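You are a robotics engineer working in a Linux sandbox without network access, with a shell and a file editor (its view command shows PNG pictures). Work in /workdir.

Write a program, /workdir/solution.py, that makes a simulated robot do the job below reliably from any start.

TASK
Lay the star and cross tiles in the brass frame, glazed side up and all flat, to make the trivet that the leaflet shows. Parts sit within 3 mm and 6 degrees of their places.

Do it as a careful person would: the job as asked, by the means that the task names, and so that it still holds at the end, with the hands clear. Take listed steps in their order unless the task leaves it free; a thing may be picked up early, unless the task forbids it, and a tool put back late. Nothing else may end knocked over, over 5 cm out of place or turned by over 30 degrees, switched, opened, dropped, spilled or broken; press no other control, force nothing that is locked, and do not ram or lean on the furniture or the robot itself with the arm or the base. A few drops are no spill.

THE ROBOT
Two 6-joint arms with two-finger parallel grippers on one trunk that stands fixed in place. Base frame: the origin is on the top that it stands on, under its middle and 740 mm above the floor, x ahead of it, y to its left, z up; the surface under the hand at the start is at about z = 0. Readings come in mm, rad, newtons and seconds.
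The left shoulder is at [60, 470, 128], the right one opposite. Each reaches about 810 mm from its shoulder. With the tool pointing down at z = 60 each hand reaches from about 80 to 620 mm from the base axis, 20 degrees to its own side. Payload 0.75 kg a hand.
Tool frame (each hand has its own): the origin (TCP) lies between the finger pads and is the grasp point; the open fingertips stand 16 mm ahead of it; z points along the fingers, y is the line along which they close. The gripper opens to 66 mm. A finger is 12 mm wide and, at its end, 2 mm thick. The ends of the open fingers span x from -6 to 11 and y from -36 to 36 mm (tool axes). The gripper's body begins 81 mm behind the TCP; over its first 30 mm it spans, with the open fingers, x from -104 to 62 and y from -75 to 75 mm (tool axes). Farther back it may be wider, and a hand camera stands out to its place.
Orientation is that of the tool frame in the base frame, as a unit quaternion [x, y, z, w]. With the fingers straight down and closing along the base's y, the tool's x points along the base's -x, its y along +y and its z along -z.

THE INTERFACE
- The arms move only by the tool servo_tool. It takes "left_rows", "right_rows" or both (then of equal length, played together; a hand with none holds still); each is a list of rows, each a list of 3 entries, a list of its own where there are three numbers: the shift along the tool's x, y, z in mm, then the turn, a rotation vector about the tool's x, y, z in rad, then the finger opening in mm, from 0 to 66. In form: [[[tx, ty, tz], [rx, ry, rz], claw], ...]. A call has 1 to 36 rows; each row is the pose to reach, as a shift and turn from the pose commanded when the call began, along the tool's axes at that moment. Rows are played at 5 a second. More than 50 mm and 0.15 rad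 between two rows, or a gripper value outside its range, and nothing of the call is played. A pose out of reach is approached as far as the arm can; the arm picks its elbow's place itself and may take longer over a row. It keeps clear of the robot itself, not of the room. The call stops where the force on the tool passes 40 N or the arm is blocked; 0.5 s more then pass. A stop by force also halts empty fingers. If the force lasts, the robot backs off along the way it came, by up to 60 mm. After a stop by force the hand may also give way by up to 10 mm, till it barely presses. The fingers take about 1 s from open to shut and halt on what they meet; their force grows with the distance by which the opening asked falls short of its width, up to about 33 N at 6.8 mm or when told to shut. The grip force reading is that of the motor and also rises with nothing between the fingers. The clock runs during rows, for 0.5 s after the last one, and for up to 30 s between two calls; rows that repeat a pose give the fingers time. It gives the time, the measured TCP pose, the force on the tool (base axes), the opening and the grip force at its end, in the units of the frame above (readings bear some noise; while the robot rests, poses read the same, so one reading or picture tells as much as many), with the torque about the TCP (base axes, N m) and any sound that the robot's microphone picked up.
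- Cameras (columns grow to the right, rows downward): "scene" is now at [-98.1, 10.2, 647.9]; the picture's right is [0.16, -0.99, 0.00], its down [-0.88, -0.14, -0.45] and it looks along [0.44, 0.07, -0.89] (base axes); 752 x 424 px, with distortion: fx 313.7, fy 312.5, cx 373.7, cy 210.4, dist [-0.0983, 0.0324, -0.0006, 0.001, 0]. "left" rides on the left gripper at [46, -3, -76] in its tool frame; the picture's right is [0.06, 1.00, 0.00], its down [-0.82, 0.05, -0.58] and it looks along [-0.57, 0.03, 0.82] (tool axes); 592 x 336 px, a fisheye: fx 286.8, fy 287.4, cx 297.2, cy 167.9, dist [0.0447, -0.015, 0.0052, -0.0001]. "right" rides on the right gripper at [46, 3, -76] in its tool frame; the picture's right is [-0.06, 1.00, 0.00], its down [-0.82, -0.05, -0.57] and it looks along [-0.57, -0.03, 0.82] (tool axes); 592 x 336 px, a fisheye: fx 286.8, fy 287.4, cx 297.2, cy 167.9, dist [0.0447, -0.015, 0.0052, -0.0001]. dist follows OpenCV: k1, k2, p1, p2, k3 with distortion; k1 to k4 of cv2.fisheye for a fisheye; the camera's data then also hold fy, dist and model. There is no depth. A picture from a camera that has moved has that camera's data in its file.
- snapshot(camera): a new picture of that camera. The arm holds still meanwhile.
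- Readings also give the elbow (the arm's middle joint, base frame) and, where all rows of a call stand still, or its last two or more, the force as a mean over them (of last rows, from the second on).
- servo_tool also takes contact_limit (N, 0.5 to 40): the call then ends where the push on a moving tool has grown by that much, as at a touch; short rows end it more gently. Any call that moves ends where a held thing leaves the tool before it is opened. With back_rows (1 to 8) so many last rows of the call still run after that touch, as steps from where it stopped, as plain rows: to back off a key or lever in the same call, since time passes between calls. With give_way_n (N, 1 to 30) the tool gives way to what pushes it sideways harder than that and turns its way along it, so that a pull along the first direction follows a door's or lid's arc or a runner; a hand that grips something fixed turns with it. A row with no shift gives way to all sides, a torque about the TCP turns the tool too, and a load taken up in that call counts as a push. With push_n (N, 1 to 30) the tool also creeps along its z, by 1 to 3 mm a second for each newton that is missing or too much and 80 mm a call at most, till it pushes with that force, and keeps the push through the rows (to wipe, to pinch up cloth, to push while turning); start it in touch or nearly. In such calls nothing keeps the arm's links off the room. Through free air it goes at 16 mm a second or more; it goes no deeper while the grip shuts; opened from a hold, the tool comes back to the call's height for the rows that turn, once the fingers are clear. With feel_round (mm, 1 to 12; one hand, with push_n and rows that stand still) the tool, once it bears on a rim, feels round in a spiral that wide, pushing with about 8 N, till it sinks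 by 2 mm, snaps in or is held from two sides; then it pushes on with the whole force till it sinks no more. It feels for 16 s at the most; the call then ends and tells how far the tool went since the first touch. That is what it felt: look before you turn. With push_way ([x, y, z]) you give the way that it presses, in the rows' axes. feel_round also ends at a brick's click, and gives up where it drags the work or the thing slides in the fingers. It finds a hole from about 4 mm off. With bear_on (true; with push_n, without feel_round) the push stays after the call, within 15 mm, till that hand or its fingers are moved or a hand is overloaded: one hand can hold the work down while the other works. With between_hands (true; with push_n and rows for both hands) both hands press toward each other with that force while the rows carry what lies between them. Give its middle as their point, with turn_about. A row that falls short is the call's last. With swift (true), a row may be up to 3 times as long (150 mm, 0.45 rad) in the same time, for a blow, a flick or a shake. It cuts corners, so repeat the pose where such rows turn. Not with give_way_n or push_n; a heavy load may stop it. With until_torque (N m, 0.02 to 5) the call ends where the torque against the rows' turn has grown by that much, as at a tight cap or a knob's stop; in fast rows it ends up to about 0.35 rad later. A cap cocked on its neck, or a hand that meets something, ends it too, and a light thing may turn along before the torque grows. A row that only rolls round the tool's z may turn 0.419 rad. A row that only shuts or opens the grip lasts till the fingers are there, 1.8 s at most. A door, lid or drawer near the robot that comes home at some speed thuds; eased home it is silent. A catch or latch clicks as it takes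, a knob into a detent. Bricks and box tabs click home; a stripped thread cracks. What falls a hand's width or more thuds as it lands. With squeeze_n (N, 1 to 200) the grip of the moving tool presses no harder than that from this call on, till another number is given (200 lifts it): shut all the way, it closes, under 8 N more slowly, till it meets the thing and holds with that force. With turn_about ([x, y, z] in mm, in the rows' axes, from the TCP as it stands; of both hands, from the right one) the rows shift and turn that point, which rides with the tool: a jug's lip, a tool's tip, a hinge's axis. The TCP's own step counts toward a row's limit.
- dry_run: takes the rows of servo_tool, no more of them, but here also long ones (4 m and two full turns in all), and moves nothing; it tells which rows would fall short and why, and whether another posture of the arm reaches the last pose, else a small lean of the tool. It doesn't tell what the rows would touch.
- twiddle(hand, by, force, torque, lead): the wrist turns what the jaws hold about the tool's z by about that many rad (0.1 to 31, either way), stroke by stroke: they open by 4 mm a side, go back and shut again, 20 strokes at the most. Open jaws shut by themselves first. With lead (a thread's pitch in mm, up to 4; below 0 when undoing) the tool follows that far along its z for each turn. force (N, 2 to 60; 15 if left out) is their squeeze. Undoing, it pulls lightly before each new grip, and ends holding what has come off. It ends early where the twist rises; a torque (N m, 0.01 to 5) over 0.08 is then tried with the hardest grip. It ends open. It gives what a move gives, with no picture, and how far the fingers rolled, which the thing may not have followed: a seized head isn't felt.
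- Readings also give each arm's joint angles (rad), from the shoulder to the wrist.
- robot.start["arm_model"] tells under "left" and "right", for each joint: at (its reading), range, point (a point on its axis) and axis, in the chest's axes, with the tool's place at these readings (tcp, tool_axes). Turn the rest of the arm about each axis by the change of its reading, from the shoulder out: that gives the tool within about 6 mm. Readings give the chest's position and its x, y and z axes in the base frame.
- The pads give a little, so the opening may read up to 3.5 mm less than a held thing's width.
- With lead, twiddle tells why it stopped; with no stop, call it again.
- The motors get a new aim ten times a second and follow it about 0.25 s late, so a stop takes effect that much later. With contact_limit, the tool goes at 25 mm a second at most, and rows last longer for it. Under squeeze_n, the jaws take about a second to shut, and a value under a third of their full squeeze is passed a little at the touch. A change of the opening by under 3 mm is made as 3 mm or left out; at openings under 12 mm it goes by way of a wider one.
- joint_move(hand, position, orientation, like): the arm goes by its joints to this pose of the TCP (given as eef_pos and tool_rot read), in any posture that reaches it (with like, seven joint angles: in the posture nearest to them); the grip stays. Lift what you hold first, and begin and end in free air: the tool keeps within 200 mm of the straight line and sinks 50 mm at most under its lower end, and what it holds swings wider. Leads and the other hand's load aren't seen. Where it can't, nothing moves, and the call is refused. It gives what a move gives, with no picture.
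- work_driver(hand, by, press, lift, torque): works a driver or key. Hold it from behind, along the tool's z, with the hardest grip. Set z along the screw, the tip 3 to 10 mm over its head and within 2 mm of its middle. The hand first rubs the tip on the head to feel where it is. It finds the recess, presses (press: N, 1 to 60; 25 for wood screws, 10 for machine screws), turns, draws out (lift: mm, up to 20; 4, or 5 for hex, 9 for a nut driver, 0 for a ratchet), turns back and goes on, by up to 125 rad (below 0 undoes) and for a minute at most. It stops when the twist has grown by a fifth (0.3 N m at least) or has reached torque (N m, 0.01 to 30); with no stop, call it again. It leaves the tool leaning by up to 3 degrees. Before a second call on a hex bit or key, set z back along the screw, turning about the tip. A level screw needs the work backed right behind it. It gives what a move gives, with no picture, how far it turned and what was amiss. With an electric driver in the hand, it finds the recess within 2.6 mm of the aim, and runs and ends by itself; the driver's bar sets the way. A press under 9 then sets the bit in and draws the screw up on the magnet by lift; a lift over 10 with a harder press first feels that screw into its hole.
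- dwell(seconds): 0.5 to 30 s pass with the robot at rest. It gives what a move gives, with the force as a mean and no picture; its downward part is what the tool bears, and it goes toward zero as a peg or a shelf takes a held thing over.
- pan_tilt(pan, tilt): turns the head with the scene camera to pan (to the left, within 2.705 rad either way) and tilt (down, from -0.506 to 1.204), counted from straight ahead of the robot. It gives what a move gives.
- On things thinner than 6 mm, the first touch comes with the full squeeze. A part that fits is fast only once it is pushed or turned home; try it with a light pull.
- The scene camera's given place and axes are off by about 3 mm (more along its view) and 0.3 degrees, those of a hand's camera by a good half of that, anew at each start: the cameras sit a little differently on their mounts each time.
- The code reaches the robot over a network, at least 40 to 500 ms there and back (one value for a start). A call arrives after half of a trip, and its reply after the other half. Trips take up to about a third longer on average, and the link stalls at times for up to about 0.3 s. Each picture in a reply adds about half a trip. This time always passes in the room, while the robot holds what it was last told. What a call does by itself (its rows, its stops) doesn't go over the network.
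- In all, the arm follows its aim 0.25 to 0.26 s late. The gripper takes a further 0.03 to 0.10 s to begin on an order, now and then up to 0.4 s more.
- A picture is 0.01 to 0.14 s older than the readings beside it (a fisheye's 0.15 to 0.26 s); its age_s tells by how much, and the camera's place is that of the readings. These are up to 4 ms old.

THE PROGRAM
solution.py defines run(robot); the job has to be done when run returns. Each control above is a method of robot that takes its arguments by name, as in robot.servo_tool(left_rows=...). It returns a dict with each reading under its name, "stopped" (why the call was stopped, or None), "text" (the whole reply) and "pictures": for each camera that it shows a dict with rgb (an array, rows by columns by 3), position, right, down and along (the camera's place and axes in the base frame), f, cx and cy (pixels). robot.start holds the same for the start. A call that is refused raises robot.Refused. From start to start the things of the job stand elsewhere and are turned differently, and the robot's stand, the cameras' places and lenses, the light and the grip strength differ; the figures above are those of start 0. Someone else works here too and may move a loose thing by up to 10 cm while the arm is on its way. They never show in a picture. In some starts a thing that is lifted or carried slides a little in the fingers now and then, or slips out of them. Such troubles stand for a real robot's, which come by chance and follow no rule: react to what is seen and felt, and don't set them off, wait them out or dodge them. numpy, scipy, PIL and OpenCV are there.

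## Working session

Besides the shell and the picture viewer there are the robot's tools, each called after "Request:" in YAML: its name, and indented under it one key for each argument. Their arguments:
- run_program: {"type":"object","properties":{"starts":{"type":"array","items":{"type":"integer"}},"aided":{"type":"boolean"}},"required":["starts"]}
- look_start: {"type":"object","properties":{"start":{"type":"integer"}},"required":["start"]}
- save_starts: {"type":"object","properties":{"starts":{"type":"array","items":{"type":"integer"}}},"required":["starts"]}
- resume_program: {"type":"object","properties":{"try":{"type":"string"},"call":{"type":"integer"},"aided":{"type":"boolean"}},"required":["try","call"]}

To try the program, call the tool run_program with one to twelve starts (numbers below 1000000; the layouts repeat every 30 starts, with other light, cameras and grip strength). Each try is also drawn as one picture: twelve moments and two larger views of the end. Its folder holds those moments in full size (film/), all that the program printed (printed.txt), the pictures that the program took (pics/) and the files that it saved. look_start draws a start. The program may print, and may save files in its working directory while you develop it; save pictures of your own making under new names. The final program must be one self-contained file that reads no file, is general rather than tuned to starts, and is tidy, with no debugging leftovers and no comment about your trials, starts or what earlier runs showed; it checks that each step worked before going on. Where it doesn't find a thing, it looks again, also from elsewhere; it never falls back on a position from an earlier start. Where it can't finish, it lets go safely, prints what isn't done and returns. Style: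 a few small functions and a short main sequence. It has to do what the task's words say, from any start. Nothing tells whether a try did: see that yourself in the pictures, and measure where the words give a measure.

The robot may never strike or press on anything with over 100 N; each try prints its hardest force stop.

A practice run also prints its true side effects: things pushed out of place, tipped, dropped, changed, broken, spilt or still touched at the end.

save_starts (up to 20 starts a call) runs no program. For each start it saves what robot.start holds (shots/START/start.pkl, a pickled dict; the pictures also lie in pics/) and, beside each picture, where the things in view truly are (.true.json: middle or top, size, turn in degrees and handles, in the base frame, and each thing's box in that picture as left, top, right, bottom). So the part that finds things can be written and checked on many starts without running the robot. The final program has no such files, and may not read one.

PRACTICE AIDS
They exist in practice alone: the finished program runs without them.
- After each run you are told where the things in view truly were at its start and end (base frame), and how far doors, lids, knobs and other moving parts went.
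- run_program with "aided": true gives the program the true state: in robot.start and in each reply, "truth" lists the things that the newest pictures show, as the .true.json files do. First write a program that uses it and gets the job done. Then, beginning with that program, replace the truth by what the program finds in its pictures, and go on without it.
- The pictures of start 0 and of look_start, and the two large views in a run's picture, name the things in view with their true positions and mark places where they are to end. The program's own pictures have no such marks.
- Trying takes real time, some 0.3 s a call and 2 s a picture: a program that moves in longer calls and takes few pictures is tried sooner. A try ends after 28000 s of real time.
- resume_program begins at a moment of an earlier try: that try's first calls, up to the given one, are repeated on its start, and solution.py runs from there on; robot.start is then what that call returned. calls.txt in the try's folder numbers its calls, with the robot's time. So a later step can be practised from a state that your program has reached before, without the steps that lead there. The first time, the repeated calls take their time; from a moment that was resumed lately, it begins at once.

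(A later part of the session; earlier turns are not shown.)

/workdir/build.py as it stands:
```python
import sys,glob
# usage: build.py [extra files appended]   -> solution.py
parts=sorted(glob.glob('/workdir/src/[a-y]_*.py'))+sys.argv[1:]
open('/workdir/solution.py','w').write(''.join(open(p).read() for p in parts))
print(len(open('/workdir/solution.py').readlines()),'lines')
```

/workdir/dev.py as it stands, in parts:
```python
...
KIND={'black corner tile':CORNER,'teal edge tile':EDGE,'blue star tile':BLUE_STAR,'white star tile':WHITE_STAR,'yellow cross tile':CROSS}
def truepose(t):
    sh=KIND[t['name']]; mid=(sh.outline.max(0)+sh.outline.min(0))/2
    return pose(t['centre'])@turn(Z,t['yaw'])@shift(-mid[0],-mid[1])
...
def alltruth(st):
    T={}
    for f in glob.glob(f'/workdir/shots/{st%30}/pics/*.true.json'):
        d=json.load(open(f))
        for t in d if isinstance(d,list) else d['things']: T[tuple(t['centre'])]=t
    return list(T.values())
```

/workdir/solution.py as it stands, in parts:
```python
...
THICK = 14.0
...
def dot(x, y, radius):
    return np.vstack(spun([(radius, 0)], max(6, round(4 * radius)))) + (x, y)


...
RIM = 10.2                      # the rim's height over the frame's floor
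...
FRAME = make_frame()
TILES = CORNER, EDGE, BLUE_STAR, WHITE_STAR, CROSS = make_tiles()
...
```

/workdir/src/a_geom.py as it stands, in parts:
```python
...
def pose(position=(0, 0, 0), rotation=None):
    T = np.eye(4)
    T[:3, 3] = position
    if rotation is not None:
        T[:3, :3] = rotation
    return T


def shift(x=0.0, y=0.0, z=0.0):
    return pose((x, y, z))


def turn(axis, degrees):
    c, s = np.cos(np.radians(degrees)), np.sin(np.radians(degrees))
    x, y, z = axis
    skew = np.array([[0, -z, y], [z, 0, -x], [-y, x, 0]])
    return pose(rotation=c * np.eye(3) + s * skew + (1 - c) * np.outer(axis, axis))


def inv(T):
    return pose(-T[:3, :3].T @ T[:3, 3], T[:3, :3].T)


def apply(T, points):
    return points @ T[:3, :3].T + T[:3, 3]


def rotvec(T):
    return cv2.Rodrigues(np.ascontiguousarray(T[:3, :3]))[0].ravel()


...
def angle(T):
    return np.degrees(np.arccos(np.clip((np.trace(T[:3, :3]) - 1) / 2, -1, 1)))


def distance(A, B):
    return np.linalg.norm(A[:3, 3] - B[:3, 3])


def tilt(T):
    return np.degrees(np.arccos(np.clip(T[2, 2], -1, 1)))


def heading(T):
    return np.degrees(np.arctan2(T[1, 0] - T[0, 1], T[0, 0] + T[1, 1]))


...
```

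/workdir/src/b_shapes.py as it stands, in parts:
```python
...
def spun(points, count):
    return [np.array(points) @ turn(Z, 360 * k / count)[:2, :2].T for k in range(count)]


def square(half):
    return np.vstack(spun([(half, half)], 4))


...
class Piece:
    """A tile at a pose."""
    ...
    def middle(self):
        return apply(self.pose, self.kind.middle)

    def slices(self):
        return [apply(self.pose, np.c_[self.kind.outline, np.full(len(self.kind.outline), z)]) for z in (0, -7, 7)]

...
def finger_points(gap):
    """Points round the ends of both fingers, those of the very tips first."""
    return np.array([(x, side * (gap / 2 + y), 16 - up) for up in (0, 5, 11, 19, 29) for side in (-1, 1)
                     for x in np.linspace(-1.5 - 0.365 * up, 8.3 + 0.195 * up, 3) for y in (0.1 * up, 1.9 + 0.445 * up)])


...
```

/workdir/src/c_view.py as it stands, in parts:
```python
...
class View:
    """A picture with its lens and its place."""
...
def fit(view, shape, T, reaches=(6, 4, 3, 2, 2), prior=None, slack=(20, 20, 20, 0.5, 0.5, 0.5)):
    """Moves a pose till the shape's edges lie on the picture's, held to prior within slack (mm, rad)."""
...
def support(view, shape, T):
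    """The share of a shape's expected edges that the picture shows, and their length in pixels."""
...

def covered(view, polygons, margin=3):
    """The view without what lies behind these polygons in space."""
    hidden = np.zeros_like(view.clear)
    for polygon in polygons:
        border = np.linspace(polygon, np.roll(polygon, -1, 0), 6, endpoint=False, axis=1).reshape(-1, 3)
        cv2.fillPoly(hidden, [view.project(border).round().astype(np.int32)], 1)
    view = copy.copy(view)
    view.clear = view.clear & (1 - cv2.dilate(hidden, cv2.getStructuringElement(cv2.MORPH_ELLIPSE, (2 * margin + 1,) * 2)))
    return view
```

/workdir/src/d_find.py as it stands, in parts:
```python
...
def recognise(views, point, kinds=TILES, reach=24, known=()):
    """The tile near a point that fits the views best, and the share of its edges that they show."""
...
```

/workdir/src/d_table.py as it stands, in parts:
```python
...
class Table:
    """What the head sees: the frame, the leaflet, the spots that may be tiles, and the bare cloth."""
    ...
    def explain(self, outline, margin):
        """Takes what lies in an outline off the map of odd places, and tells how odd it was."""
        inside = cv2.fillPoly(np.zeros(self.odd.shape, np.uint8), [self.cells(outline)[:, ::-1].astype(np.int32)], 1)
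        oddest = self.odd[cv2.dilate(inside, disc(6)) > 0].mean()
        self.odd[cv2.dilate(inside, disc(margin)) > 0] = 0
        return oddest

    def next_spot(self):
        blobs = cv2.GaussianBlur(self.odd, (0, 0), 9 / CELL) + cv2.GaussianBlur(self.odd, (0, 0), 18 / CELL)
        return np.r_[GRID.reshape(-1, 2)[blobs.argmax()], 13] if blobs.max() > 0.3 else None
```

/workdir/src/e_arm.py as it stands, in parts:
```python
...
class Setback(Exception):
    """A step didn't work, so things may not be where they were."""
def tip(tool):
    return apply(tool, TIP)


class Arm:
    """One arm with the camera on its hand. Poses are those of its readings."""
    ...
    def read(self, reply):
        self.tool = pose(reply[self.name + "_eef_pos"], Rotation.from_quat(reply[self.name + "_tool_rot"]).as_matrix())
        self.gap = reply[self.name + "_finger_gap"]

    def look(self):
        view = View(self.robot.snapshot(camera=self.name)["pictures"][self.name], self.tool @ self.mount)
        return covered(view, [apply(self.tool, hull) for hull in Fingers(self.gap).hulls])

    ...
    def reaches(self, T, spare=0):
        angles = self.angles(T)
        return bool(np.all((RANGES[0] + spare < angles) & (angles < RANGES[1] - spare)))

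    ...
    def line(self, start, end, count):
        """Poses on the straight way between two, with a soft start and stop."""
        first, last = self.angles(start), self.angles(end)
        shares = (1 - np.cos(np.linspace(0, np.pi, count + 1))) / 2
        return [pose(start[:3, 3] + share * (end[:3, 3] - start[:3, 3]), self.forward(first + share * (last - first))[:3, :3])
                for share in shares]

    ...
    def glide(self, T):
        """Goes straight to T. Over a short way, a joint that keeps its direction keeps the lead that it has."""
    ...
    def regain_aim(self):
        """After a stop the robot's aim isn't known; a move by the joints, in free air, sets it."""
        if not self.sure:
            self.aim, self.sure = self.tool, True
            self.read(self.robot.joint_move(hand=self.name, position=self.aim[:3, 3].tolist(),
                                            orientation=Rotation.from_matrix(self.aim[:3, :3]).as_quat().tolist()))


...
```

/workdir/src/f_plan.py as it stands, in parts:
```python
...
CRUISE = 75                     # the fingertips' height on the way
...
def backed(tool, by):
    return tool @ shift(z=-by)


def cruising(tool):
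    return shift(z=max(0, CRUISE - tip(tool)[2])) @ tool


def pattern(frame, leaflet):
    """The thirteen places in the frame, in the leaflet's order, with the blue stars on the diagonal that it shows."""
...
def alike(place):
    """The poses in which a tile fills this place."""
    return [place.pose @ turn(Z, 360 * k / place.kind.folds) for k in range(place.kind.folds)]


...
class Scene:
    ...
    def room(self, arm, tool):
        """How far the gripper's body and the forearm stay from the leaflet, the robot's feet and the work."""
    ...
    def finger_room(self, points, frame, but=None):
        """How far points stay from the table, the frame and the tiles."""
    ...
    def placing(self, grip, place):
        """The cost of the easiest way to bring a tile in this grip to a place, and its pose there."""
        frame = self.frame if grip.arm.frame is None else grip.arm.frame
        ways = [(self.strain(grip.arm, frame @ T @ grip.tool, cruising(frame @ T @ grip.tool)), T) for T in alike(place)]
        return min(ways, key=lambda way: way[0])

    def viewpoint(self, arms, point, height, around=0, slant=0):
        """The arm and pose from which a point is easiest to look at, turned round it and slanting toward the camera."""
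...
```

```bash
cd /workdir && cat src/e_arm.py src/f_plan.py
```

```text
# ---------------------------------------------------------------- the arms

DOWN = pose(rotation=np.diag([-1.0, 1.0, -1.0]))
OPEN = 66.0
UPPER, FORE, HAND = np.array([60.0, 0, 300]), 300.0, 199.75
RANGES = np.array([(-2.95, 2.95), (-1.7, 1.18), (0.42, 3.03), (-2.95, 2.95), (0.2, 2.16), (-3.0, 3.0)]).T
SPARE = np.array([0.1, 0.06, 0.27, 0.1, 0.12, 0.12])       # of the ranges, kept for corrections


class Setback(Exception):
    """A step didn't work, so things may not be where they were."""


def tip(tool):
    return apply(tool, TIP)


class Arm:
    """One arm with the camera on its hand. Poses are those of its readings."""

    def __init__(self, robot, name):
        self.robot, self.name, self.opening = robot, name, OPEN
        self.shoulder = np.array([60, 470 if name == "left" else -470, 127.9])
        self.home = shift(300, self.shoulder[1], 290) @ DOWN
        self.read(robot.start)
        self.aim, self.way, self.sure = self.tool, np.ones(6), False
        self.frame = None                       # the frame's pose as this arm last saw it
        view = View(robot.start["pictures"][name])
        view.place = inv(self.tool) @ view.place
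        fingers = fit(view, Fingers(self.gap), np.eye(4), (16, 12, 8, 5, 3, 2, 2), (2, 2, 2, 0.002, 0.002, 0.002))
        self.mount = inv(fingers) @ view.place

    def read(self, reply):
        self.tool = pose(reply[self.name + "_eef_pos"], Rotation.from_quat(reply[self.name + "_tool_rot"]).as_matrix())
        self.gap = reply[self.name + "_finger_gap"]

    def look(self):
        view = View(self.robot.snapshot(camera=self.name)["pictures"][self.name], self.tool @ self.mount)
        return covered(view, [apply(self.tool, hull) for hull in Fingers(self.gap).hulls])

    def elbow(self, angles):
        return pose(self.shoulder) @ turn(Z, np.degrees(angles[0])) @ turn(Y, np.degrees(angles[1])) @ pose(UPPER)

    def forward(self, angles):
        elbow, roll, pitch, spin = np.degrees(angles[2:])
        return (self.elbow(angles) @ turn(Y, elbow) @ shift(z=FORE)
                @ turn(Z, roll) @ turn(Y, pitch) @ turn(Z, spin) @ shift(z=HAND))

    def angles(self, T):
        wrist = apply(T, -HAND * Z) - self.shoulder
        upper, span = np.linalg.norm(UPPER), np.linalg.norm(wrist)
        crank = np.arctan2(UPPER[0], UPPER[2])
        raised = np.arccos(np.clip((upper ** 2 + span ** 2 - FORE ** 2) / (2 * upper * span), -1, 1))
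        bent = np.arccos(np.clip((span ** 2 - upper ** 2 - FORE ** 2) / (2 * upper * FORE), -1, 1))
        waist, shoulder = np.arctan2(wrist[1], wrist[0]), np.arccos(wrist[2] / span) - raised - crank
        M = inv(turn(Z, np.degrees(waist)) @ turn(Y, np.degrees(shoulder + bent + crank))) @ T
        return np.array([waist, shoulder, bent + crank, np.arctan2(M[1, 2], M[0, 2]),
                         np.arccos(np.clip(M[2, 2], -1, 1)), np.arctan2(M[2, 1], -M[2, 0])])

    def reaches(self, T, spare=0):
        angles = self.angles(T)
        return bool(np.all((RANGES[0] + spare < angles) & (angles < RANGES[1] - spare)))

    def lead(self, T, way):
        """How far the joints' aims must be ahead to make up for weight and friction, as each falls or rises."""
        out = np.linalg.norm((apply(T, -HAND * Z) - self.shoulder)[:2])
        return np.where(way < 0, (-2, -0.07 * out, -17, -3, -4, -2), (1.5, -0.011 * out, -1, 3, 4, 2)) / 1000

    def line(self, start, end, count):
        """Poses on the straight way between two, with a soft start and stop."""
        first, last = self.angles(start), self.angles(end)
        shares = (1 - np.cos(np.linspace(0, np.pi, count + 1))) / 2
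        return [pose(start[:3, 3] + share * (end[:3, 3] - start[:3, 3]), self.forward(first + share * (last - first))[:3, :3])
                for share in shares]

    def play(self, aims):
        for first in range(0, len(aims), 36):
            steps = [untwist(inv(self.aim) @ aim) for aim in aims[first:first + 36]]
            rows = [[step[:3].tolist(), step[3:].tolist(), float(self.opening)] for step in steps]
            reply = self.robot.servo_tool(**{self.name + "_rows": rows})
            self.read(reply)
            self.aim = aims[first + len(rows) - 1]
            if reply["stopped"]:
                self.aim, self.sure = self.tool, False
                raise Setback(f"the {self.name} arm was stopped: {reply['stopped']}")

    def glide(self, T):
        """Goes straight to T. Over a short way, a joint that keeps its direction keeps the lead that it has."""
        if not self.reaches(T):
            raise Setback(f"the {self.name} arm can't reach its goal")
        start, far = self.angles(self.tool), distance(self.tool, T)
        change, present = self.angles(T) - start, self.angles(self.aim) - start
        way = np.where(np.abs(change) > 0.0015, np.sign(change), self.way)
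        extra = np.where((way == self.way) & (far < 30), present - self.lead(self.tool, way), 0)
        count = int(max(3 + 1.1 * np.sqrt(far), 13 * np.abs(change[3:]).max(), angle(inv(self.tool) @ T) / 4.6))
        aims = [self.forward(self.angles(at) + self.lead(at, way) + extra) for at in self.line(self.tool, T, count)]
        self.way = way
        self.play(evened([self.aim] + aims + aims[-1:]))

    def grip(self, opening):
        rows = 2 + int(abs(opening - self.gap) / 12)
        self.opening = opening
        self.play([self.aim] * rows)

    def regain_aim(self):
        """After a stop the robot's aim isn't known; a move by the joints, in free air, sets it."""
        if not self.sure:
            self.aim, self.sure = self.tool, True
            self.read(self.robot.joint_move(hand=self.name, position=self.aim[:3, 3].tolist(),
                                            orientation=Rotation.from_matrix(self.aim[:3, :3]).as_quat().tolist()))


def evened(poses):
    """The poses after the first, with more between those that are too far apart for one row."""
    rows = []
    for start, end in zip(poses, poses[1:]):
        step = untwist(inv(start) @ end)
        count = 1 + int(max(np.linalg.norm(step[:3]) / 45, np.linalg.norm(step[3:]) / 0.14))
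        rows += [start @ twist(step * (k + 1) / count) for k in range(count)]
    return rows


# ---------------------------------------------------------------- grips and places

CRUISE = 75                     # the fingertips' height on the way
DEPTH = 5.5                     # how far they reach under the glazed face
HOLDS = {                       # where on a tile they close: x, y, the hand's heading, width, how awkward
    CORNER: [(8.3, -4.83, 0, 8.7, 0), (-4.83, 8.3, 90, 8.7, 0), (9.2, -4.83, 180, 8.7, 5), (-4.83, 9.2, 270, 8.7, 5)],
    EDGE: [(0, 8.3, 90, 18.3, 0), (0, 9.2, 270, 18.3, 3), (18, -4.83, 0, 8.7, 4), (-18, -4.83, 180, 8.7, 4)],
    BLUE_STAR: [(0, 0, 22.5 + 45 * k, 54, 0) for k in range(8)],
    WHITE_STAR: [(0, 0, 22.5 + 45 * k, 54, 0) for k in range(8)],
    CROSS: [(0, 0, 45 + 90 * k, 39, 0) for k in range(4)]}
BODY = np.array([(x, y, z, 0) for x in (-104, -50, 0, 62) for y in (-75, -25, 25, 75) for z in (-81, -111)]
                + [(0, 0, z, 50) for z in (-160, -200)])       # the gripper and wrist as balls: place, radius

Grip = collections.namedtuple("Grip", "arm piece tool width opening cost")     # tool: in the tile's frame


def hand_at(point, yaw, lean=0):
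    """The tool's pose with the fingertips at a point, leaning about the line along which they close."""
    return pose(point) @ turn(Z, yaw) @ turn(Y, lean) @ DOWN @ pose(-TIP)


def backed(tool, by):
    return tool @ shift(z=-by)


def cruising(tool):
    return shift(z=max(0, CRUISE - tip(tool)[2])) @ tool


def pattern(frame, leaflet):
    """The thirteen places in the frame, in the leaflet's order, with the blue stars on the diagonal that it shows."""
    upright = 90 * round((heading(leaflet) - heading(frame)) / 90)
    turns = [turn(Z, upright + 90 * k) for k in range(4)]
    wall = LEG - PITCH - 0.3
    places = ([(CORNER, T @ shift(wall, wall)) for T in turns] + [(EDGE, T @ shift(0, wall)) for T in turns]
              + [(kind, T @ shift(PITCH / 2, -PITCH / 2)) for kind, pair in
                 ((BLUE_STAR, turns[::2]), (WHITE_STAR, turns[1::2])) for T in pair] + [(CROSS, np.eye(4))])
    return [Piece(kind, T @ shift(z=THICK / 2)) for kind, T in places]


def alike(place):
    """The poses in which a tile fills this place."""
    return [place.pose @ turn(Z, 360 * k / place.kind.folds) for k in range(place.kind.folds)]


def flat_grips(piece, leans, face=np.eye(4), depth=DEPTH):
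    """Grips across a tile, from the glazed side or, with face turned over, from the other."""
    for (x, y, yaw, width, cost), lean in itertools.product(HOLDS[piece.kind], leans):
        tool = shift(x, y) @ turn(Z, yaw) @ face @ hand_at(Z * (THICK - depth) / 2, 0, lean) @ shift(z=depth / 2)
        yield tool, width, cost + (lean / (12 if piece.kind.folds == 1 else 6)) ** 2


def upright_grips(piece):
    """Grips by both faces for a tile that stands on an edge."""
    up = unit(piece.pose[2, :3] * (1, 1, 0))
    foot = (piece.kind.corners @ up).min()
    spots = [(-4.83, -4.83, 0), (10, -4.83, 0), (-4.83, 10, 0)] if piece.kind is CORNER else [(0, 9, 0), (0, -2, 0)]
    for spot, side, lean in itertools.product(np.array(spots), (-1, 1), (0, -15, 15)):
        height = spot @ up - foot
        if height > 15:
            level = pose(spot, np.c_[np.cross(side * Z, up), side * Z, up])
            yield level @ hand_at(-Z * min(5, height - 13), 0, lean), THICK, (lean / 12) ** 2 - height / 10


def grips_for(piece):
    lying = tilt(piece.pose)
    if lying < 50:
        return flat_grips(piece, (0, -8, 8, -16, 16, -24, 24))
    if lying < 130:
        return upright_grips(piece)
    return flat_grips(piece, (-42, -33, 33, 42), turn(X, 180), 9)


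class Scene:
    """Where things are, and where a hand can be among them."""

    def __init__(self):
        self.table = self.frame = None
        self.loose = []                         # tiles that wait, in the base frame
        self.laid = {}                          # for each filled place its tile, in the frame's own

    def pieces(self, frame):
        return self.loose + [Piece(piece.kind, frame @ piece.pose) for piece in self.laid.values()]

    def room(self, arm, tool):
        """How far the gripper's body and the forearm stay from the leaflet, the robot's feet and the work."""
        elbow, wrist = arm.elbow(arm.angles(tool))[:3, 3], apply(tool, -HAND * Z)
        points = np.vstack([apply(tool, BODY[:, :3]), np.linspace(elbow, wrist, 6), apply(tool, finger_points(OPEN)[::6])])
        radii = np.r_[BODY[:, 3], np.full(6, 40), np.zeros(10)]
        u, v, z = apply(inv(self.table.leaflet), points).T
        leaflet = np.max([0.49 * z - 0.87 * u - 5, np.abs(v) - 215, u - 190, z - 265], 0)
        pole = np.linalg.norm(points[:, :2], axis=1) - 45
        body = points[:len(BODY)]
        foot = np.maximum(np.linalg.norm((body - arm.shoulder)[:, :2], axis=1) - 45, body[:, 2] - 170)
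        work = body[:, 2] - np.where(self.table.room_at(body) > 20, 0, 22)
        return min((np.minimum(leaflet, pole) - radii).min(), (np.minimum(foot, work) - BODY[:, 3]).min())

    def strain(self, arm, *tools):
        """How awkward these poses are for an arm; infinite where one is out of reach or in something's way."""
        if not all(arm.reaches(tool, SPARE) for tool in tools):
            return np.inf
        room, angles = min(self.room(arm, tool) for tool in tools), arm.angles(tools[0])
        if room < 12:
            return np.inf
        return 4 * max(0, 1.4 - angles[2]) + 0.15 * abs(angles[5]) + max(0, 40 - room) / 10

    def finger_room(self, points, frame, but=None):
        """How far points stay from the table, the frame and the tiles."""
        inside = apply(inv(frame), points)
        out = np.abs(inside[:, :2]).max(1)
        rim = np.maximum(np.abs(out - 73.5) - 6, inside[:, 2] - RIM)
        near = [piece for piece in self.pieces(frame)
                if piece is not but and np.linalg.norm(piece.middle() - points[0]) < 110]
        return min([rim.min()] + [piece.clearance(points).min() for piece in near])

    def grips(self, arms, piece):
        """Every way in which one of the arms can take a tile."""
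        for (tool, width, cost), arm in itertools.product(list(grips_for(piece)), arms):
            at = piece.pose @ tool
            cost += self.strain(arm, at, cruising(backed(at, 25))) + ((180 - tilt(at)) / 20) ** 2
            for spare, penalty in ((14, 0), (8, 3)) if cost < np.inf else ():
                points = apply(at, finger_points(min(OPEN, width + spare)))
                room = min(self.finger_room(points, self.frame if arm.frame is None else arm.frame, piece),
                           piece.clearance(points).min() + 1)
                if room > 0.5:
                    yield Grip(arm, piece, tool, width, min(OPEN, width + spare), cost + penalty + 2 * max(0, 3 - room))
                    break

    def placing(self, grip, place):
        """The cost of the easiest way to bring a tile in this grip to a place, and its pose there."""
        frame = self.frame if grip.arm.frame is None else grip.arm.frame
        ways = [(self.strain(grip.arm, frame @ T @ grip.tool, cruising(frame @ T @ grip.tool)), T) for T in alike(place)]
        return min(ways, key=lambda way: way[0])

    def viewpoint(self, arms, point, height, around=0, slant=0):
        """The arm and pose from which a point is easiest to look at, turned round it and slanting toward the camera."""
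        ways = []
        for arm, swing, lean in itertools.product(arms, (0, -50, 50, -100, 100, 160), (0, 12, 24, 36, 48)):
            x, y, _ = point - arm.shoulder
            tool = (pose(point) @ turn(Z, np.degrees(np.arctan2(y, x))) @ turn(Y, -lean) @ turn(Z, wrap(around + swing))
                    @ hand_at((0, 0, 0), 0, -slant) @ shift(6, 0, -height))
            ways.append((self.strain(arm, tool) + lean / 6 + abs(swing) / 25, arm, tool))
        cost, arm, tool = min(ways, key=lambda way: way[0])
        return (arm, tool) if cost < np.inf else (None, None)
```

```bash
cd /workdir && ls runs exp v | head -100; cat exp/$(ls -t exp | head -1); cat shots/0/pics/*scene*.true.json | head -c 3000
```

```text
exp:
motion.py
runup.py
stairs.py

runs:
002_start1
004_start0
005_start0
006_start0
006_start23
007_start1
007_start11
007_start15
007_start19
007_start22
007_start26
007_start29
007_start3
007_start7
007_start8
008_start0
008_start23
008_start34
009_start23
010_start23
010_start41

v:
a.png
b.png
g0.png
g1.png
g2.png
g3.png
g4.png


def run(robot):
    import pickle
    rng = np.random.default_rng(0)
    log = []
    arms = [Arm(robot, "left"), Arm(robot, "right")]
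    base = {}
    for arm, T in zip(arms, (shift(420, 110, 75) @ turn(Z, -40) @ DOWN, shift(330, -230, 75) @ turn(Z, 40) @ DOWN)):
        arm.jump(shift(z=60) @ T); arm.jump(T); base[arm.name] = T
    def go(f, tag):
        rows = {}
        for arm in arms:
            aims = [arm.forward(q) for q in f(arm)]
            rows[arm.name + "_rows"] = [[s[:3].tolist(), s[3:].tolist(), 66] for s in [untwist(inv(arm.aim) @ a) for a in aims]]
            arm.aim = aims[-1]
        r = robot.servo_tool(**rows)
        for arm in arms:
            arm.read(r)
            log.append(dict(tag=tag, h=arm.name, lag=arm.angles(arm.tool) - arm.angles(arm.aim), e=apply(arm.tool, TIP) - apply(arm.aim, TIP), aim=arm.aim))
    for n, m in ((1, 1), (2, 2), (4, 4), (7, 7)):
        for k in range(12):
            J = shift(*rng.normal(0, 2, 3))
            def runup(arm):
                q = arm.angles(J @ base[arm.name]); b = arm.angles(shift(z=32) @ J @ base[arm.name]) - np.array([0.02, 0, 0, 0.03, 0, 0.03])
                now = arm.angles(arm.aim)
                return [(now + b) / 2, b, b] + [b + (q - b) * s for s in np.linspace(0, 1, n + 1)[1:]] + [q] if n > 1 else [(now + b) / 2, b, b, q, q]
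            try: go(runup, "up%d" % n)
            except robot.Refused as e: print(e); return
            def down(arm):
                return [arm.angles(shift(z=-12 * s) @ J @ base[arm.name]) for s in list(np.linspace(0, 1, m + 1)[1:]) + [1]]
            go(down, "down%d" % m)
    pickle.dump(log, open("log.pkl", "wb"))
{"time_s": 0.0, "things": [{"name": "brass trivet frame", "centre": [215.0, -23.0, 10.0], "size": [160.0, 160.0, 19.0], "yaw": -96.0, "tilt": 0, "foot_top_z": [0.0, 19.0], "box": [367, 179, 451, 258]}, {"name": "black corner tile", "centre": [284.0, 281.0, 16.0], "size": [31.0, 31.0, 14.0], "yaw": 90.0, "tilt": 0, "foot_top_z": [9.0, 23.0], "box": [284, 164, 297, 178]}, {"name": "teal edge tile", "centre": [348.0, 289.0, 16.0], "size": [64.0, 32.0, 14.0], "yaw": 10.0, "tilt": 0, "foot_top_z": [9.0, 23.0], "box": [287, 139, 301, 161]}, {"name": "blue star tile", "centre": [190.0, 324.0, 16.0], "size": [65.0, 65.0, 14.0], "yaw": -118.0, "tilt": 0, "foot_top_z": [9.0, 23.0], "box": [245, 189, 273, 216]}, {"name": "black corner tile", "centre": [357.0, -213.0, 16.0], "size": [31.0, 31.0, 14.0], "yaw": -78.0, "tilt": 0, "foot_top_z": [9.0, 23.0], "box": [485, 168, 502, 182]}, {"name": "teal edge tile", "centre": [339.0, -307.0, 16.0], "size": [64.0, 32.0, 14.0], "yaw": -147.0, "tilt": 0, "foot_top_z": [9.0, 23.0], "box": [519, 177, 538, 200]}, {"name": "white star tile", "centre": [313.0, 192.0, 16.0], "size": [65.0, 65.0, 14.0], "yaw": -173.0, "tilt": 0, "foot_top_z": [9.0, 23.0], "box": [313, 155, 340, 179]}, {"name": "black corner tile", "centre": [391.0, 235.0, 16.0], "size": [31.0, 31.0, 14.0], "yaw": -60.0, "tilt": 0, "foot_top_z": [9.0, 23.0], "box": [310, 136, 325, 147]}, {"name": "teal edge tile", "centre": [412.0, 152.0, 16.0], "size": [64.0, 32.0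, 14.0], "yaw": 154.0, "tilt": 0, "foot_top_z": [9.0, 23.0], "box": [338, 126, 356, 143]}, {"name": "blue star tile", "centre": [403.0, -438.0, 16.0], "size": [65.0, 65.0, 14.0], "yaw": -39.0, "tilt": 0, "foot_top_z": [9.0, 23.0], "box": [567, 161, 594, 184]}, {"name": "black corner tile", "centre": [257.0, -185.0, 16.0], "size": [31.0, 31.0, 14.0], "yaw": -153.0, "tilt": 0, "foot_top_z": [9.0, 23.0], "box": [473, 201, 485, 217]}, {"name": "teal edge tile", "centre": [422.0, -301.0, 16.0], "size": [64.0, 32.0, 14.0], "yaw": -72.0, "tilt": 0, "foot_top_z": [9.0, 23.0], "box": [517, 152, 542, 166]}, {"name": "white star tile", "centre": [251.0, -323.0, 16.0], "size": [65.0, 65.0, 14.0], "yaw": 73.0, "tilt": 0, "foot_top_z": [9.0, 23.0], "box": [527, 207, 556, 233]}, {"name": "yellow cross tile", "centre": [233.0, 120.0, 16.0], "size": [65.0, 65.0, 14.0], "yaw": -74.0, "tilt": 0, "foot_top_z": [9.0, 23.0], "box": [335, 186, 363, 211]}, {"name": "red felt board", "centre": [326.0, -311.0, 5.0], "size": [280.0, 220.0, 9.0], "yaw": -93.0, "tilt": 0, "foot_top_z": [0.0, 9.0], "box": [471, 147, 593, 247]}, {"name": "trivet leaflet", "centre": [571.0, 0.0, 133.0], "size": [420.0, 193.0, 265.0], "yaw": -89.0, "tilt": 0, "foot_top_z": [0.0, 265.0], "box": [335, -7, 529, 140]}]}
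```

View /workdir/start0/pics/000_scene.png

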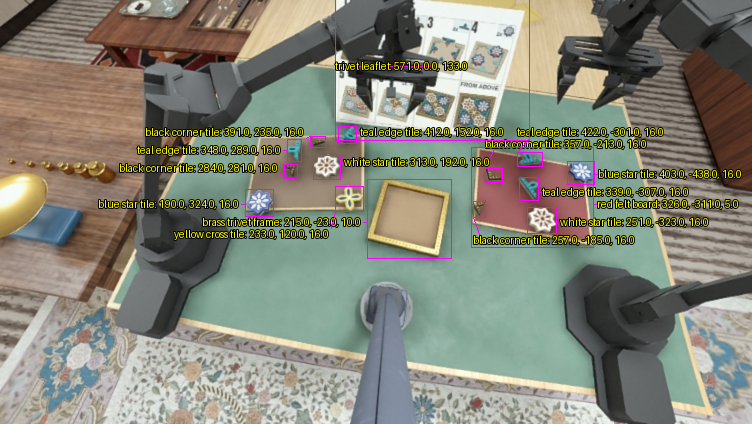

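```bash
cd /workdir && python3 - <<'E'
s=open('src/e_arm.py').read()
s=s.replace("(16, 12, 8, 5, 3, 2, 2), (2, 2, 2, 0.002, 0.002, 0.002))","(16, 12, 8, 5, 3, 2, 2),\n                      slack=(2, 2, 2, 0.002, 0.002, 0.002))")
s=s.replace("""        self.frame = None                       # the frame's pose as this arm last saw it
""","""        self.frame = None                       # the frame's pose as this arm last saw it
        self.held = None                        # the tile in the fingers, in the tool frame
""")
open('src/e_arm.py','w').write(s)
s=open('src/c_view.py').read()
s=s.replace('''def covered(view''','''def relocate(view, shape, T, span, slack=(6, 6, 4, 0.07, 0.07, 0.15)):
    """The best pose for a shape within span of where it is expected, and the share of its edges that show."""
    steps = [(0, 0)] + [step for far in np.arange(4, span + 1, 4) for step in np.vstack(spun([(far, 0)], int(1.5 * far)))]
    poses = [fit(view, shape, shift(*step) @ T, (6, 4, 3, 2), slack=slack) for step in steps]
    T = fit(view, shape, max(poses, key=lambda at: support(view, shape, at)[0]), (3, 2, 2), slack=slack)
    return T, support(view, shape, T)[0]


def covered(view''')
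open('src/c_view.py','w').write(s)
E
cat > src/g_job.py <<'E'


# ---------------------------------------------------------------- the work

def above(T, height):
    return shift(z=height) @ T


def miss(tool, goal):
    """How far the fingertips are beside and above those of a goal, and how far the hand is turned from it."""
    off = tip(tool) - tip(goal)
    return np.linalg.norm(off[:2]), off[2], angle(inv(goal) @ tool)


class Job(Scene):
    def __init__(self, robot):
        super().__init__()
        self.robot, self.arms = robot, [Arm(robot, "left"), Arm(robot, "right")]
        self.places = None

    # ---- getting about

    def park(self, arm):
        if distance(arm.tool, arm.home) > 30:
            self.move(arm, arm.home)

    def move(self, arm, tool):
        if tip(arm.tool)[2] < CRUISE - 15:
            arm.glide(cruising(arm.tool))
        arm.regain_aim()
        for stop in self.route(arm, tool) if self.table else [tool]:
            arm.glide(stop)

    def travel(self, arm, tool):
        """Brings a hand to a pose over the work, with the other one out of the way."""
        for other in self.arms:
            if other is not arm:
                self.park(other)
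        self.move(arm, tool)

    def home_in(self, arm, goal, sight, height, leeway):
        """Comes down to a height over the goal, again from higher up while sight() shows the hand to be off."""
        bias = np.eye(4)
        for _ in range(5):
            arm.glide(above(goal, height + 14) @ bias)
            goal = sight()
            wanted = above(goal, height) @ bias
            arm.glide(wanted)
            bias = inv(arm.tool) @ wanted
            goal = sight()
            beside, over, turned = miss(arm.tool, above(goal, height))
            if beside < leeway and abs(over) < 2.5 and turned < 2 * leeway:
                return goal
        raise Setback("the hand doesn't come to rest where it should")

    # ---- looking

    def overview(self, pan=0.0):
        self.robot.pan_tilt(pan=pan, tilt=1.0)
        return Table(View(self.robot.snapshot(camera="scene")["pictures"]["scene"]))

    def survey(self):
        """Looks at the table from the head, and forgets the tiles that aren't where they were."""
        for arm in self.arms:
            self.park(arm)
        table = next((table for table in map(self.overview, (0.0, 0.2, -0.2)) if table.frame is not None), None)
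        if table is None:
            raise Setback("the frame isn't to be seen")
        frame = table.frame
        if self.frame is None:
            self.places = pattern(frame, table.leaflet)
        else:
            frame = frame @ turn(Z, 90 * round((heading(self.frame) - heading(frame)) / 90))
            if distance(frame, self.frame) > 5 or angle(inv(frame) @ self.frame) > 3:
                for arm in self.arms:
                    arm.frame = None
        self.table, self.frame = table, frame
        table.explain(apply(frame, np.c_[square(80), np.zeros(4)]), 8)
        self.loose = [piece for piece in self.loose if table.explain(piece.slices()[0], 14) > 0.15]

    def identify(self, spot):
        """The tile at a spot that isn't known yet, seen from more sides unless it clearly lies glaze up."""
        views, arms, piece, share = [], self.arms, None, 0
        for around, slant in ((0, 0), (110, 15), (-110, 15)):
            arm, tool = self.viewpoint(arms, spot, 70, around, slant)
            if arm is not None:
                self.travel(arm, tool)
                views, arms = views + [arm.look()], [arm]
                piece, share = recognise(views, spot, known=self.loose)
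                if share > 0.6 and tilt(piece.pose) < 40:
                    break
        return piece if share > 0.5 else None

    def missing(self):
        return collections.Counter(place.kind for place in self.places if place not in self.laid) \
            - collections.Counter(piece.kind for piece in self.loose)

    def find_tiles(self):
        while self.missing():
            spot = self.table.next_spot()
            if spot is None:
                raise Setback("not found: " + ", ".join(kind.name for kind in self.missing().elements()))
            piece = self.identify(spot)
            self.table.explain(dot(*spot[:2], 6), 8)
            if piece is not None:
                self.loose.append(piece)
                self.table.explain(piece.slices()[0], 14)

    def see_frame(self, arm, view, span):
        if arm.frame is None:
            arm.frame = self.frame
        tiles = [Piece(piece.kind, arm.frame @ piece.pose) for piece in self.laid.values()]
        tiles += [Piece(arm.held.kind, arm.tool @ arm.held.pose)] if arm.held else []
        view = covered(view, [cut for piece in tiles for cut in piece.slices()])
        frame, share = relocate(view, FRAME, arm.frame, span)
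        if share < 0.35:
            arm.frame = None
            raise Setback("the frame isn't where it was")
        arm.frame = frame

    def see_piece(self, arm, piece, span):
        T, share = relocate(arm.look(), piece.kind, piece.pose, span)
        if share < 0.45:
            self.loose.remove(piece)
            raise Setback(f"a {piece.kind.name} tile isn't where it was")
        piece.pose = T

    def see_held(self, arm, view):
        T, share = relocate(view, arm.held.kind, arm.tool @ arm.held.pose, 4, (2, 1, 2, 0.05, 0.05, 0.05))
        if share < 0.4:
            raise Setback(f"the {arm.held.kind.name} tile has slipped")
        arm.held.pose = inv(arm.tool) @ T

    def meet_frame(self, arm):
        """A first look at the frame with an empty hand."""
        arm, tool = self.viewpoint([arm], self.frame[:3, 3], 110)
        if arm is not None:
            self.travel(arm, tool)
            self.see_frame(arm, arm.look(), 12)

    # ---- handling

    def take(self, grip):
        arm, piece = grip.arm, grip.piece

        def sight():
            self.see_piece(arm, piece, 4)
            return piece.pose @ grip.tool

        self.travel(arm, cruising(backed(piece.pose @ grip.tool, 25)))
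        arm.grip(grip.opening)
        self.see_piece(arm, piece, 12)
        clear = apply(piece.pose, piece.kind.corners)[:, 2].max() - tip(piece.pose @ grip.tool)[2]
        arm.glide(self.home_in(arm, piece.pose @ grip.tool, sight, clear + 5, 2.5))
        sight()
        arm.grip(0)
        self.loose.remove(piece)
        arm.held = Piece(piece.kind, inv(arm.tool) @ piece.pose)
        if not -5 < arm.gap - grip.width < 3:
            raise Setback(f"the fingers didn't close on the {piece.kind.name} tile as they should")
        arm.glide(cruising(arm.tool))
        self.see_held(arm, arm.look())

    def release_height(self, arm, goal, opening):
        """The lowest that the fingers can go over their goal with room to open."""
        points = np.vstack([finger_points(gap) for gap in np.linspace(arm.gap, opening, 3)])
        return next(height for height in np.arange(0.5, 30, 0.5)
                    if self.finger_room(apply(above(goal, height), points), arm.frame) > 1)

    def lay(self, grip, place):
        arm = grip.arm
        seat = self.placing(grip, place)[1]

        def sight(span=4):
            view = arm.look()
            self.see_held(arm, view)
            self.see_frame(arm, view, span)
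            return arm.frame @ seat @ inv(arm.held.pose)

        self.travel(arm, cruising(arm.frame @ seat @ inv(arm.held.pose)))
        goal = self.home_in(arm, sight(12), sight, (RIM if place.kind.folds == 1 else THICK) + 3, 1.2)
        arm.glide(above(goal, self.release_height(arm, goal, grip.opening)))
        sight()
        arm.grip(grip.opening)
        arm.held = None
        self.laid[place] = Piece(place.kind, seat)
        arm.glide(above(arm.tool, 40))
        self.inspect(arm, place)

    def inspect(self, arm, place):
        view, piece = arm.look(), self.laid[place]
        self.see_frame(arm, view, 4)
        T, share = relocate(view, piece.kind.face, arm.frame @ piece.pose, 4)
        piece.pose = inv(arm.frame) @ T

    def step(self):
        """Lays the next tile."""
        kind = next(place.kind for place in self.places if place not in self.laid)
        cost, grip, place = self.choose(self.arms, [place for place in self.places
                                                    if place.kind is kind and place not in self.laid])
        if grip is None:
            raise Setback("no plan")
        if grip.arm.frame is None:
            self.meet_frame(grip.arm)
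            return
        self.take(grip)
        self.lay(grip, place)
E
cat >> src/f_plan.py <<'E'

    def route(self, arm, goal):
        """The stops on a way to a pose that keeps clear of the leaflet and the robot's feet."""
        back = pose(-100 * self.table.leaflet[:3, 0] + 30 * Z)

        def merit(stops):
            poses = [at for start, end in zip([arm.tool] + stops, stops) for at in arm.line(start, end, 10)]
            if not all(arm.reaches(at) for at in poses):
                return -np.inf
            return min(20, *(self.room(arm, at) for at in poses)) - 3 * len(stops)

        return max(([goal], [back @ arm.tool, goal], [back @ goal, goal], [back @ arm.tool, back @ goal, goal],
                    [arm.home, goal]), key=merit)

    def choose(self, arms, places):
        """The next of these places to fill and the grip for it, so that filling them all is easiest."""
        pieces = [piece for piece in self.loose if piece.kind is places[0].kind]
        ways = {}
        for piece in pieces:
            grips = list(self.grips(arms, piece)) if tilt(piece.pose) < 50 else []
            for place in places:
                ways[piece, place] = min([(DETOUR, None, place)] + [(grip.cost + self.placing(grip, place)[0], grip, place)
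                                                                    for grip in grips], key=lambda way: way[0])
        plans = [[ways[pair] for pair in zip(order, places)] for order in itertools.permutations(pieces, len(places))]
        return min(min(plans, key=lambda plan: sum(way[0] for way in plan)), key=lambda way: way[0])
E
sed -i 's/^DEPTH = 5.5 /DETOUR = 30                     # the cost of setting a tile down and taking it anew\nDEPTH = 5.5 /' src/f_plan.py
cat > exp/trace.py <<'E'


# ---- development only
import pickle, time, traceback
np.set_printoptions(precision=1, suppress=True, linewidth=200)
TRACE = dict(n=0, t=0.0, calls=0, truth=None, events=[])
def say(*a): print("%4.0f c%d p%d" % (TRACE["t"], TRACE["calls"], TRACE["n"]), *a, file=TRACE.setdefault("f", open("trace.txt", "a")), flush=True)
class Spy:
    def __init__(self, robot): self.r = robot; self.start = robot.start; self.Refused = robot.Refused
    def __getattr__(self, name):
        def call(**k):
            r = getattr(self.r, name)(**k); TRACE["calls"] += 1
            TRACE["t"] = r.get("time_s", TRACE["t"]); TRACE["last"] = r if "time_s" in r else TRACE.get("last")
            if name == "snapshot": TRACE["n"] += 1; TRACE["truth"] = r.get("truth")
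            if r.get("stopped"): say("STOPPED", r["stopped"])
            return r
        return call
def brief(T): return "%s h%.1f t%.1f" % (T[:3, 3], heading(T), tilt(T))
def six(T): return "%s %s" % (T[:3, 3], np.degrees(rotvec(T)))
def wrapf(owner, name, after=None, before=None):
    old = owner[name] if isinstance(owner, dict) else getattr(owner, name)
    def new(*a, **k):
        pre = before(*a, **k) if before else None
        t = time.process_time(); r = old(*a, **k)
        if after: after(r, pre, time.process_time() - t, *a, **k)
        return r
    if isinstance(owner, dict): owner[name] = new
    else: setattr(owner, name, new)
def shape_name(s): return getattr(s, "name", None) or ("frame" if s is FRAME else next((k.name + " face" for k in TILES if k.face is s), "shape"))
def on_reloc(r, pre, dt, view, shape, T, span, *a, **k):
    say("  reloc", shape_name(shape), "share %.2f len %d" % (r[1], support(view, shape, r[0])[1]), "moved", r[0][:3, 3] - T[:3, 3], np.degrees(rotvec(r[0] @ inv(T))), "%.1fs" % dt)
    TRACE["events"].append(dict(kind="reloc", n=TRACE["n"], shape=shape_name(shape), T0=T, T=r[0], share=r[1], place=view.place, clear=np.packbits(view.clear), truth=TRACE["truth"]))
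def on_recog(r, pre, dt, views, point, *a, **k):
    say("  recog", len(views), point, r[0] and (r[0].kind.name, r[0].middle(), round(tilt(r[0].pose))), "share %.2f %.1fs" % (r[1], dt))
    if r[0]: TRACE["events"].append(dict(kind="recog", n=TRACE["n"], shape=r[0].kind.name, T=r[0].pose, share=r[1], place=views[-1].place, clear=np.packbits(views[-1].clear), truth=TRACE["truth"]))
def on_glide(r, pre, dt, arm, T):
    say("  glide", arm.name[0], "%.0f" % distance(pre, T), "to", tip(T), "err", tip(arm.tool) - tip(T), np.degrees(rotvec(arm.tool @ inv(T))), "F", np.array(TRACE["last"][arm.name + "_ft_force"]))
    TRACE["events"].append(dict(kind="glide", n=TRACE["n"], arm=arm.name, start=pre, T=T, tool=arm.tool, aim=arm.aim))
wrapf(globals(), "relocate", on_reloc)
wrapf(globals(), "recognise", on_recog)
wrapf(globals(), "miss", lambda r, *a: say("  miss", np.array(r)))
wrapf(Arm, "glide", on_glide, lambda arm, T: arm.tool)
wrapf(Arm, "grip", lambda r, p, dt, arm, o: say("  grip", o, "gap", arm.gap, "force", TRACE["last"][arm.name + "_grasp_force"]))
wrapf(Job, "survey", lambda r, p, dt, j: say("survey frame", brief(j.frame), "leaflet", brief(j.table.leaflet), "loose", len(j.loose), "%.1fs" % dt))
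wrapf(Job, "take", None, lambda j, g: say("TAKE", g.arm.name, g.piece.kind.name, g.piece.middle(), "tilt %.0f" % tilt(g.piece.pose), "lean %.0f" % (180 - tilt(g.tool)), "w", g.width, "open", g.opening, "cost %.1f" % g.cost))
wrapf(Job, "lay", None, lambda j, g, p: say("LAY", j.places.index(p), "held off", six(g.tool @ g.arm.held.pose)))
wrapf(Job, "release_height", lambda r, *a: say("  release height", r))
wrapf(Job, "choose", lambda r, p, dt, *a: say("choose %.1f %.1fs" % (r[0], dt)))
wrapf(Job, "inspect", lambda r, p, dt, j, arm, place: say("SEAT", j.places.index(place), six(min((inv(T) @ j.laid[place].pose for T in alike(place)), key=angle))))
def dump(job=None):
    pickle.dump(TRACE["events"], open("events.pkl", "wb"))
E
cat > exp/first.py <<'E'


def run(robot):
    job = Job(Spy(robot))
    try:
        job.survey()
        job.find_tiles()
        while len(job.laid) < 13:
            job.step()
    except Exception as e:
        say(traceback.format_exc()); print(repr(e))
    dump()
    print("laid", len(job.laid))
E
python3 build.py exp/trace.py exp/first.py
cat > /tmp/t8.py <<'E'
import sys; sys.path.insert(0,'/workdir')
exec(open('/workdir/dev.py').read())
class R: pass
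for st in (1,3,7,8,11,15,19,22,26,29):
    D=pickle.load(open(f'/workdir/runs/007_start{st}/log.pkl','rb'))
    pic=[e for e in D['log'] if e['kind']=='snap' and e['hand']=='scene'][0]['r']['pictures']['scene']
    r=R(); r.start=pickle.load(open(f'/workdir/shots/{st}/start.pkl','rb'))
    t=time.time(); j=Job(r); j.table=Table(View(pic)); j.frame=j.table.frame; j.places=pattern(j.frame,j.table.leaflet)
    truth=[x for x in alltruth(st) if x['name'] in KIND]
    j.loose=[Piece(KIND[x['name']],truepose(x)) for x in truth]
    t1=time.time()-t; out=[]
    while len(j.laid)<13:
        kind=next(p.kind for p in j.places if p not in j.laid)
        pl=[p for p in j.places if p.kind is kind and p not in j.laid]
        if sum(p.kind is kind for p in j.loose)<len(pl): out.append('short'); break
        c,g,p=j.choose(j.arms,pl)
        out.append('%.0f%s'%(c,'' if g is None else g.arm.name[0]+'%d'%round(180-tilt(g.tool))))
        j.loose.remove(g.piece if g else next(q for q in j.loose if q.kind is kind)); j.laid[p]=Piece(p.kind,p.pose)
    print(st,j.frame[:2,3],'%.1f %.1f'%(t1,time.time()-t),' '.join(out))
E
export OMP_NUM_THREADS=1 OPENBLAS_NUM_THREADS=1; python3 /tmp/t8.py
```

```text
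1152 lines
1 [242. -28.] 1.9 6.3 0r0 0l0 0r0 1l0 1l0 1l0 3r0 3r0 0r0 0l0 0r0 1l0 1l0
3 [278. -26.] 1.9 6.1 0r0 0r0 1l0 1l0 0r0 0r0 1l0 3l0 0r0 0l0 0r0 1l0 2l0
7 [248.  -6.] 2.0 6.4 0l0 0r0 0r0 1l0 0r0 0l0 0r0 2l0 0l0 0r0 0r0 0l0 1l0
8 [202.   4.] 1.5 5.4 0l0 0l0 0r0 2r8 0r0 0l0 0l0 4r0 0r0 0l0 0l0 0r0 0l0
11 [224. -16.] 2.0 6.5 0l0 0r0 0r0 1l0 0l0 0r0 1l0 1r0 0r0 0l0 0r0 0l0 1l0
15 [220. -10.] 1.8 6.5 0r0 0l0 0l0 0r0 0l0 0l0 1r0 1r0 0l0 0r0 0r0 0l0 1l0
19 [320.  20.] 2.1 6.4 1r0 1r0 1l8 3l0 0l0 0l0 1r0 3r8 0l0 1r0 1r0 1l0 1l0
22 [236.   0.] 1.8 6.4 0r0 0r0 0l0 1l8 0l0 0r0 1l0 2r8 0l0 0r0 0r0 0l0 0l0
26 [244.  42.] 2.0 6.3 0l0 1r0 1l8 1r8 0l0 0r0 1l0 1r0 0l0 1r0 0l0 0r0 0l0
29 [292. -14.] 2.0 6.6 0l0 0r0 0l0 1r0 0r0 0r0 1l0 6l8 0l0 1r0 0r0 1l0 1l0
```

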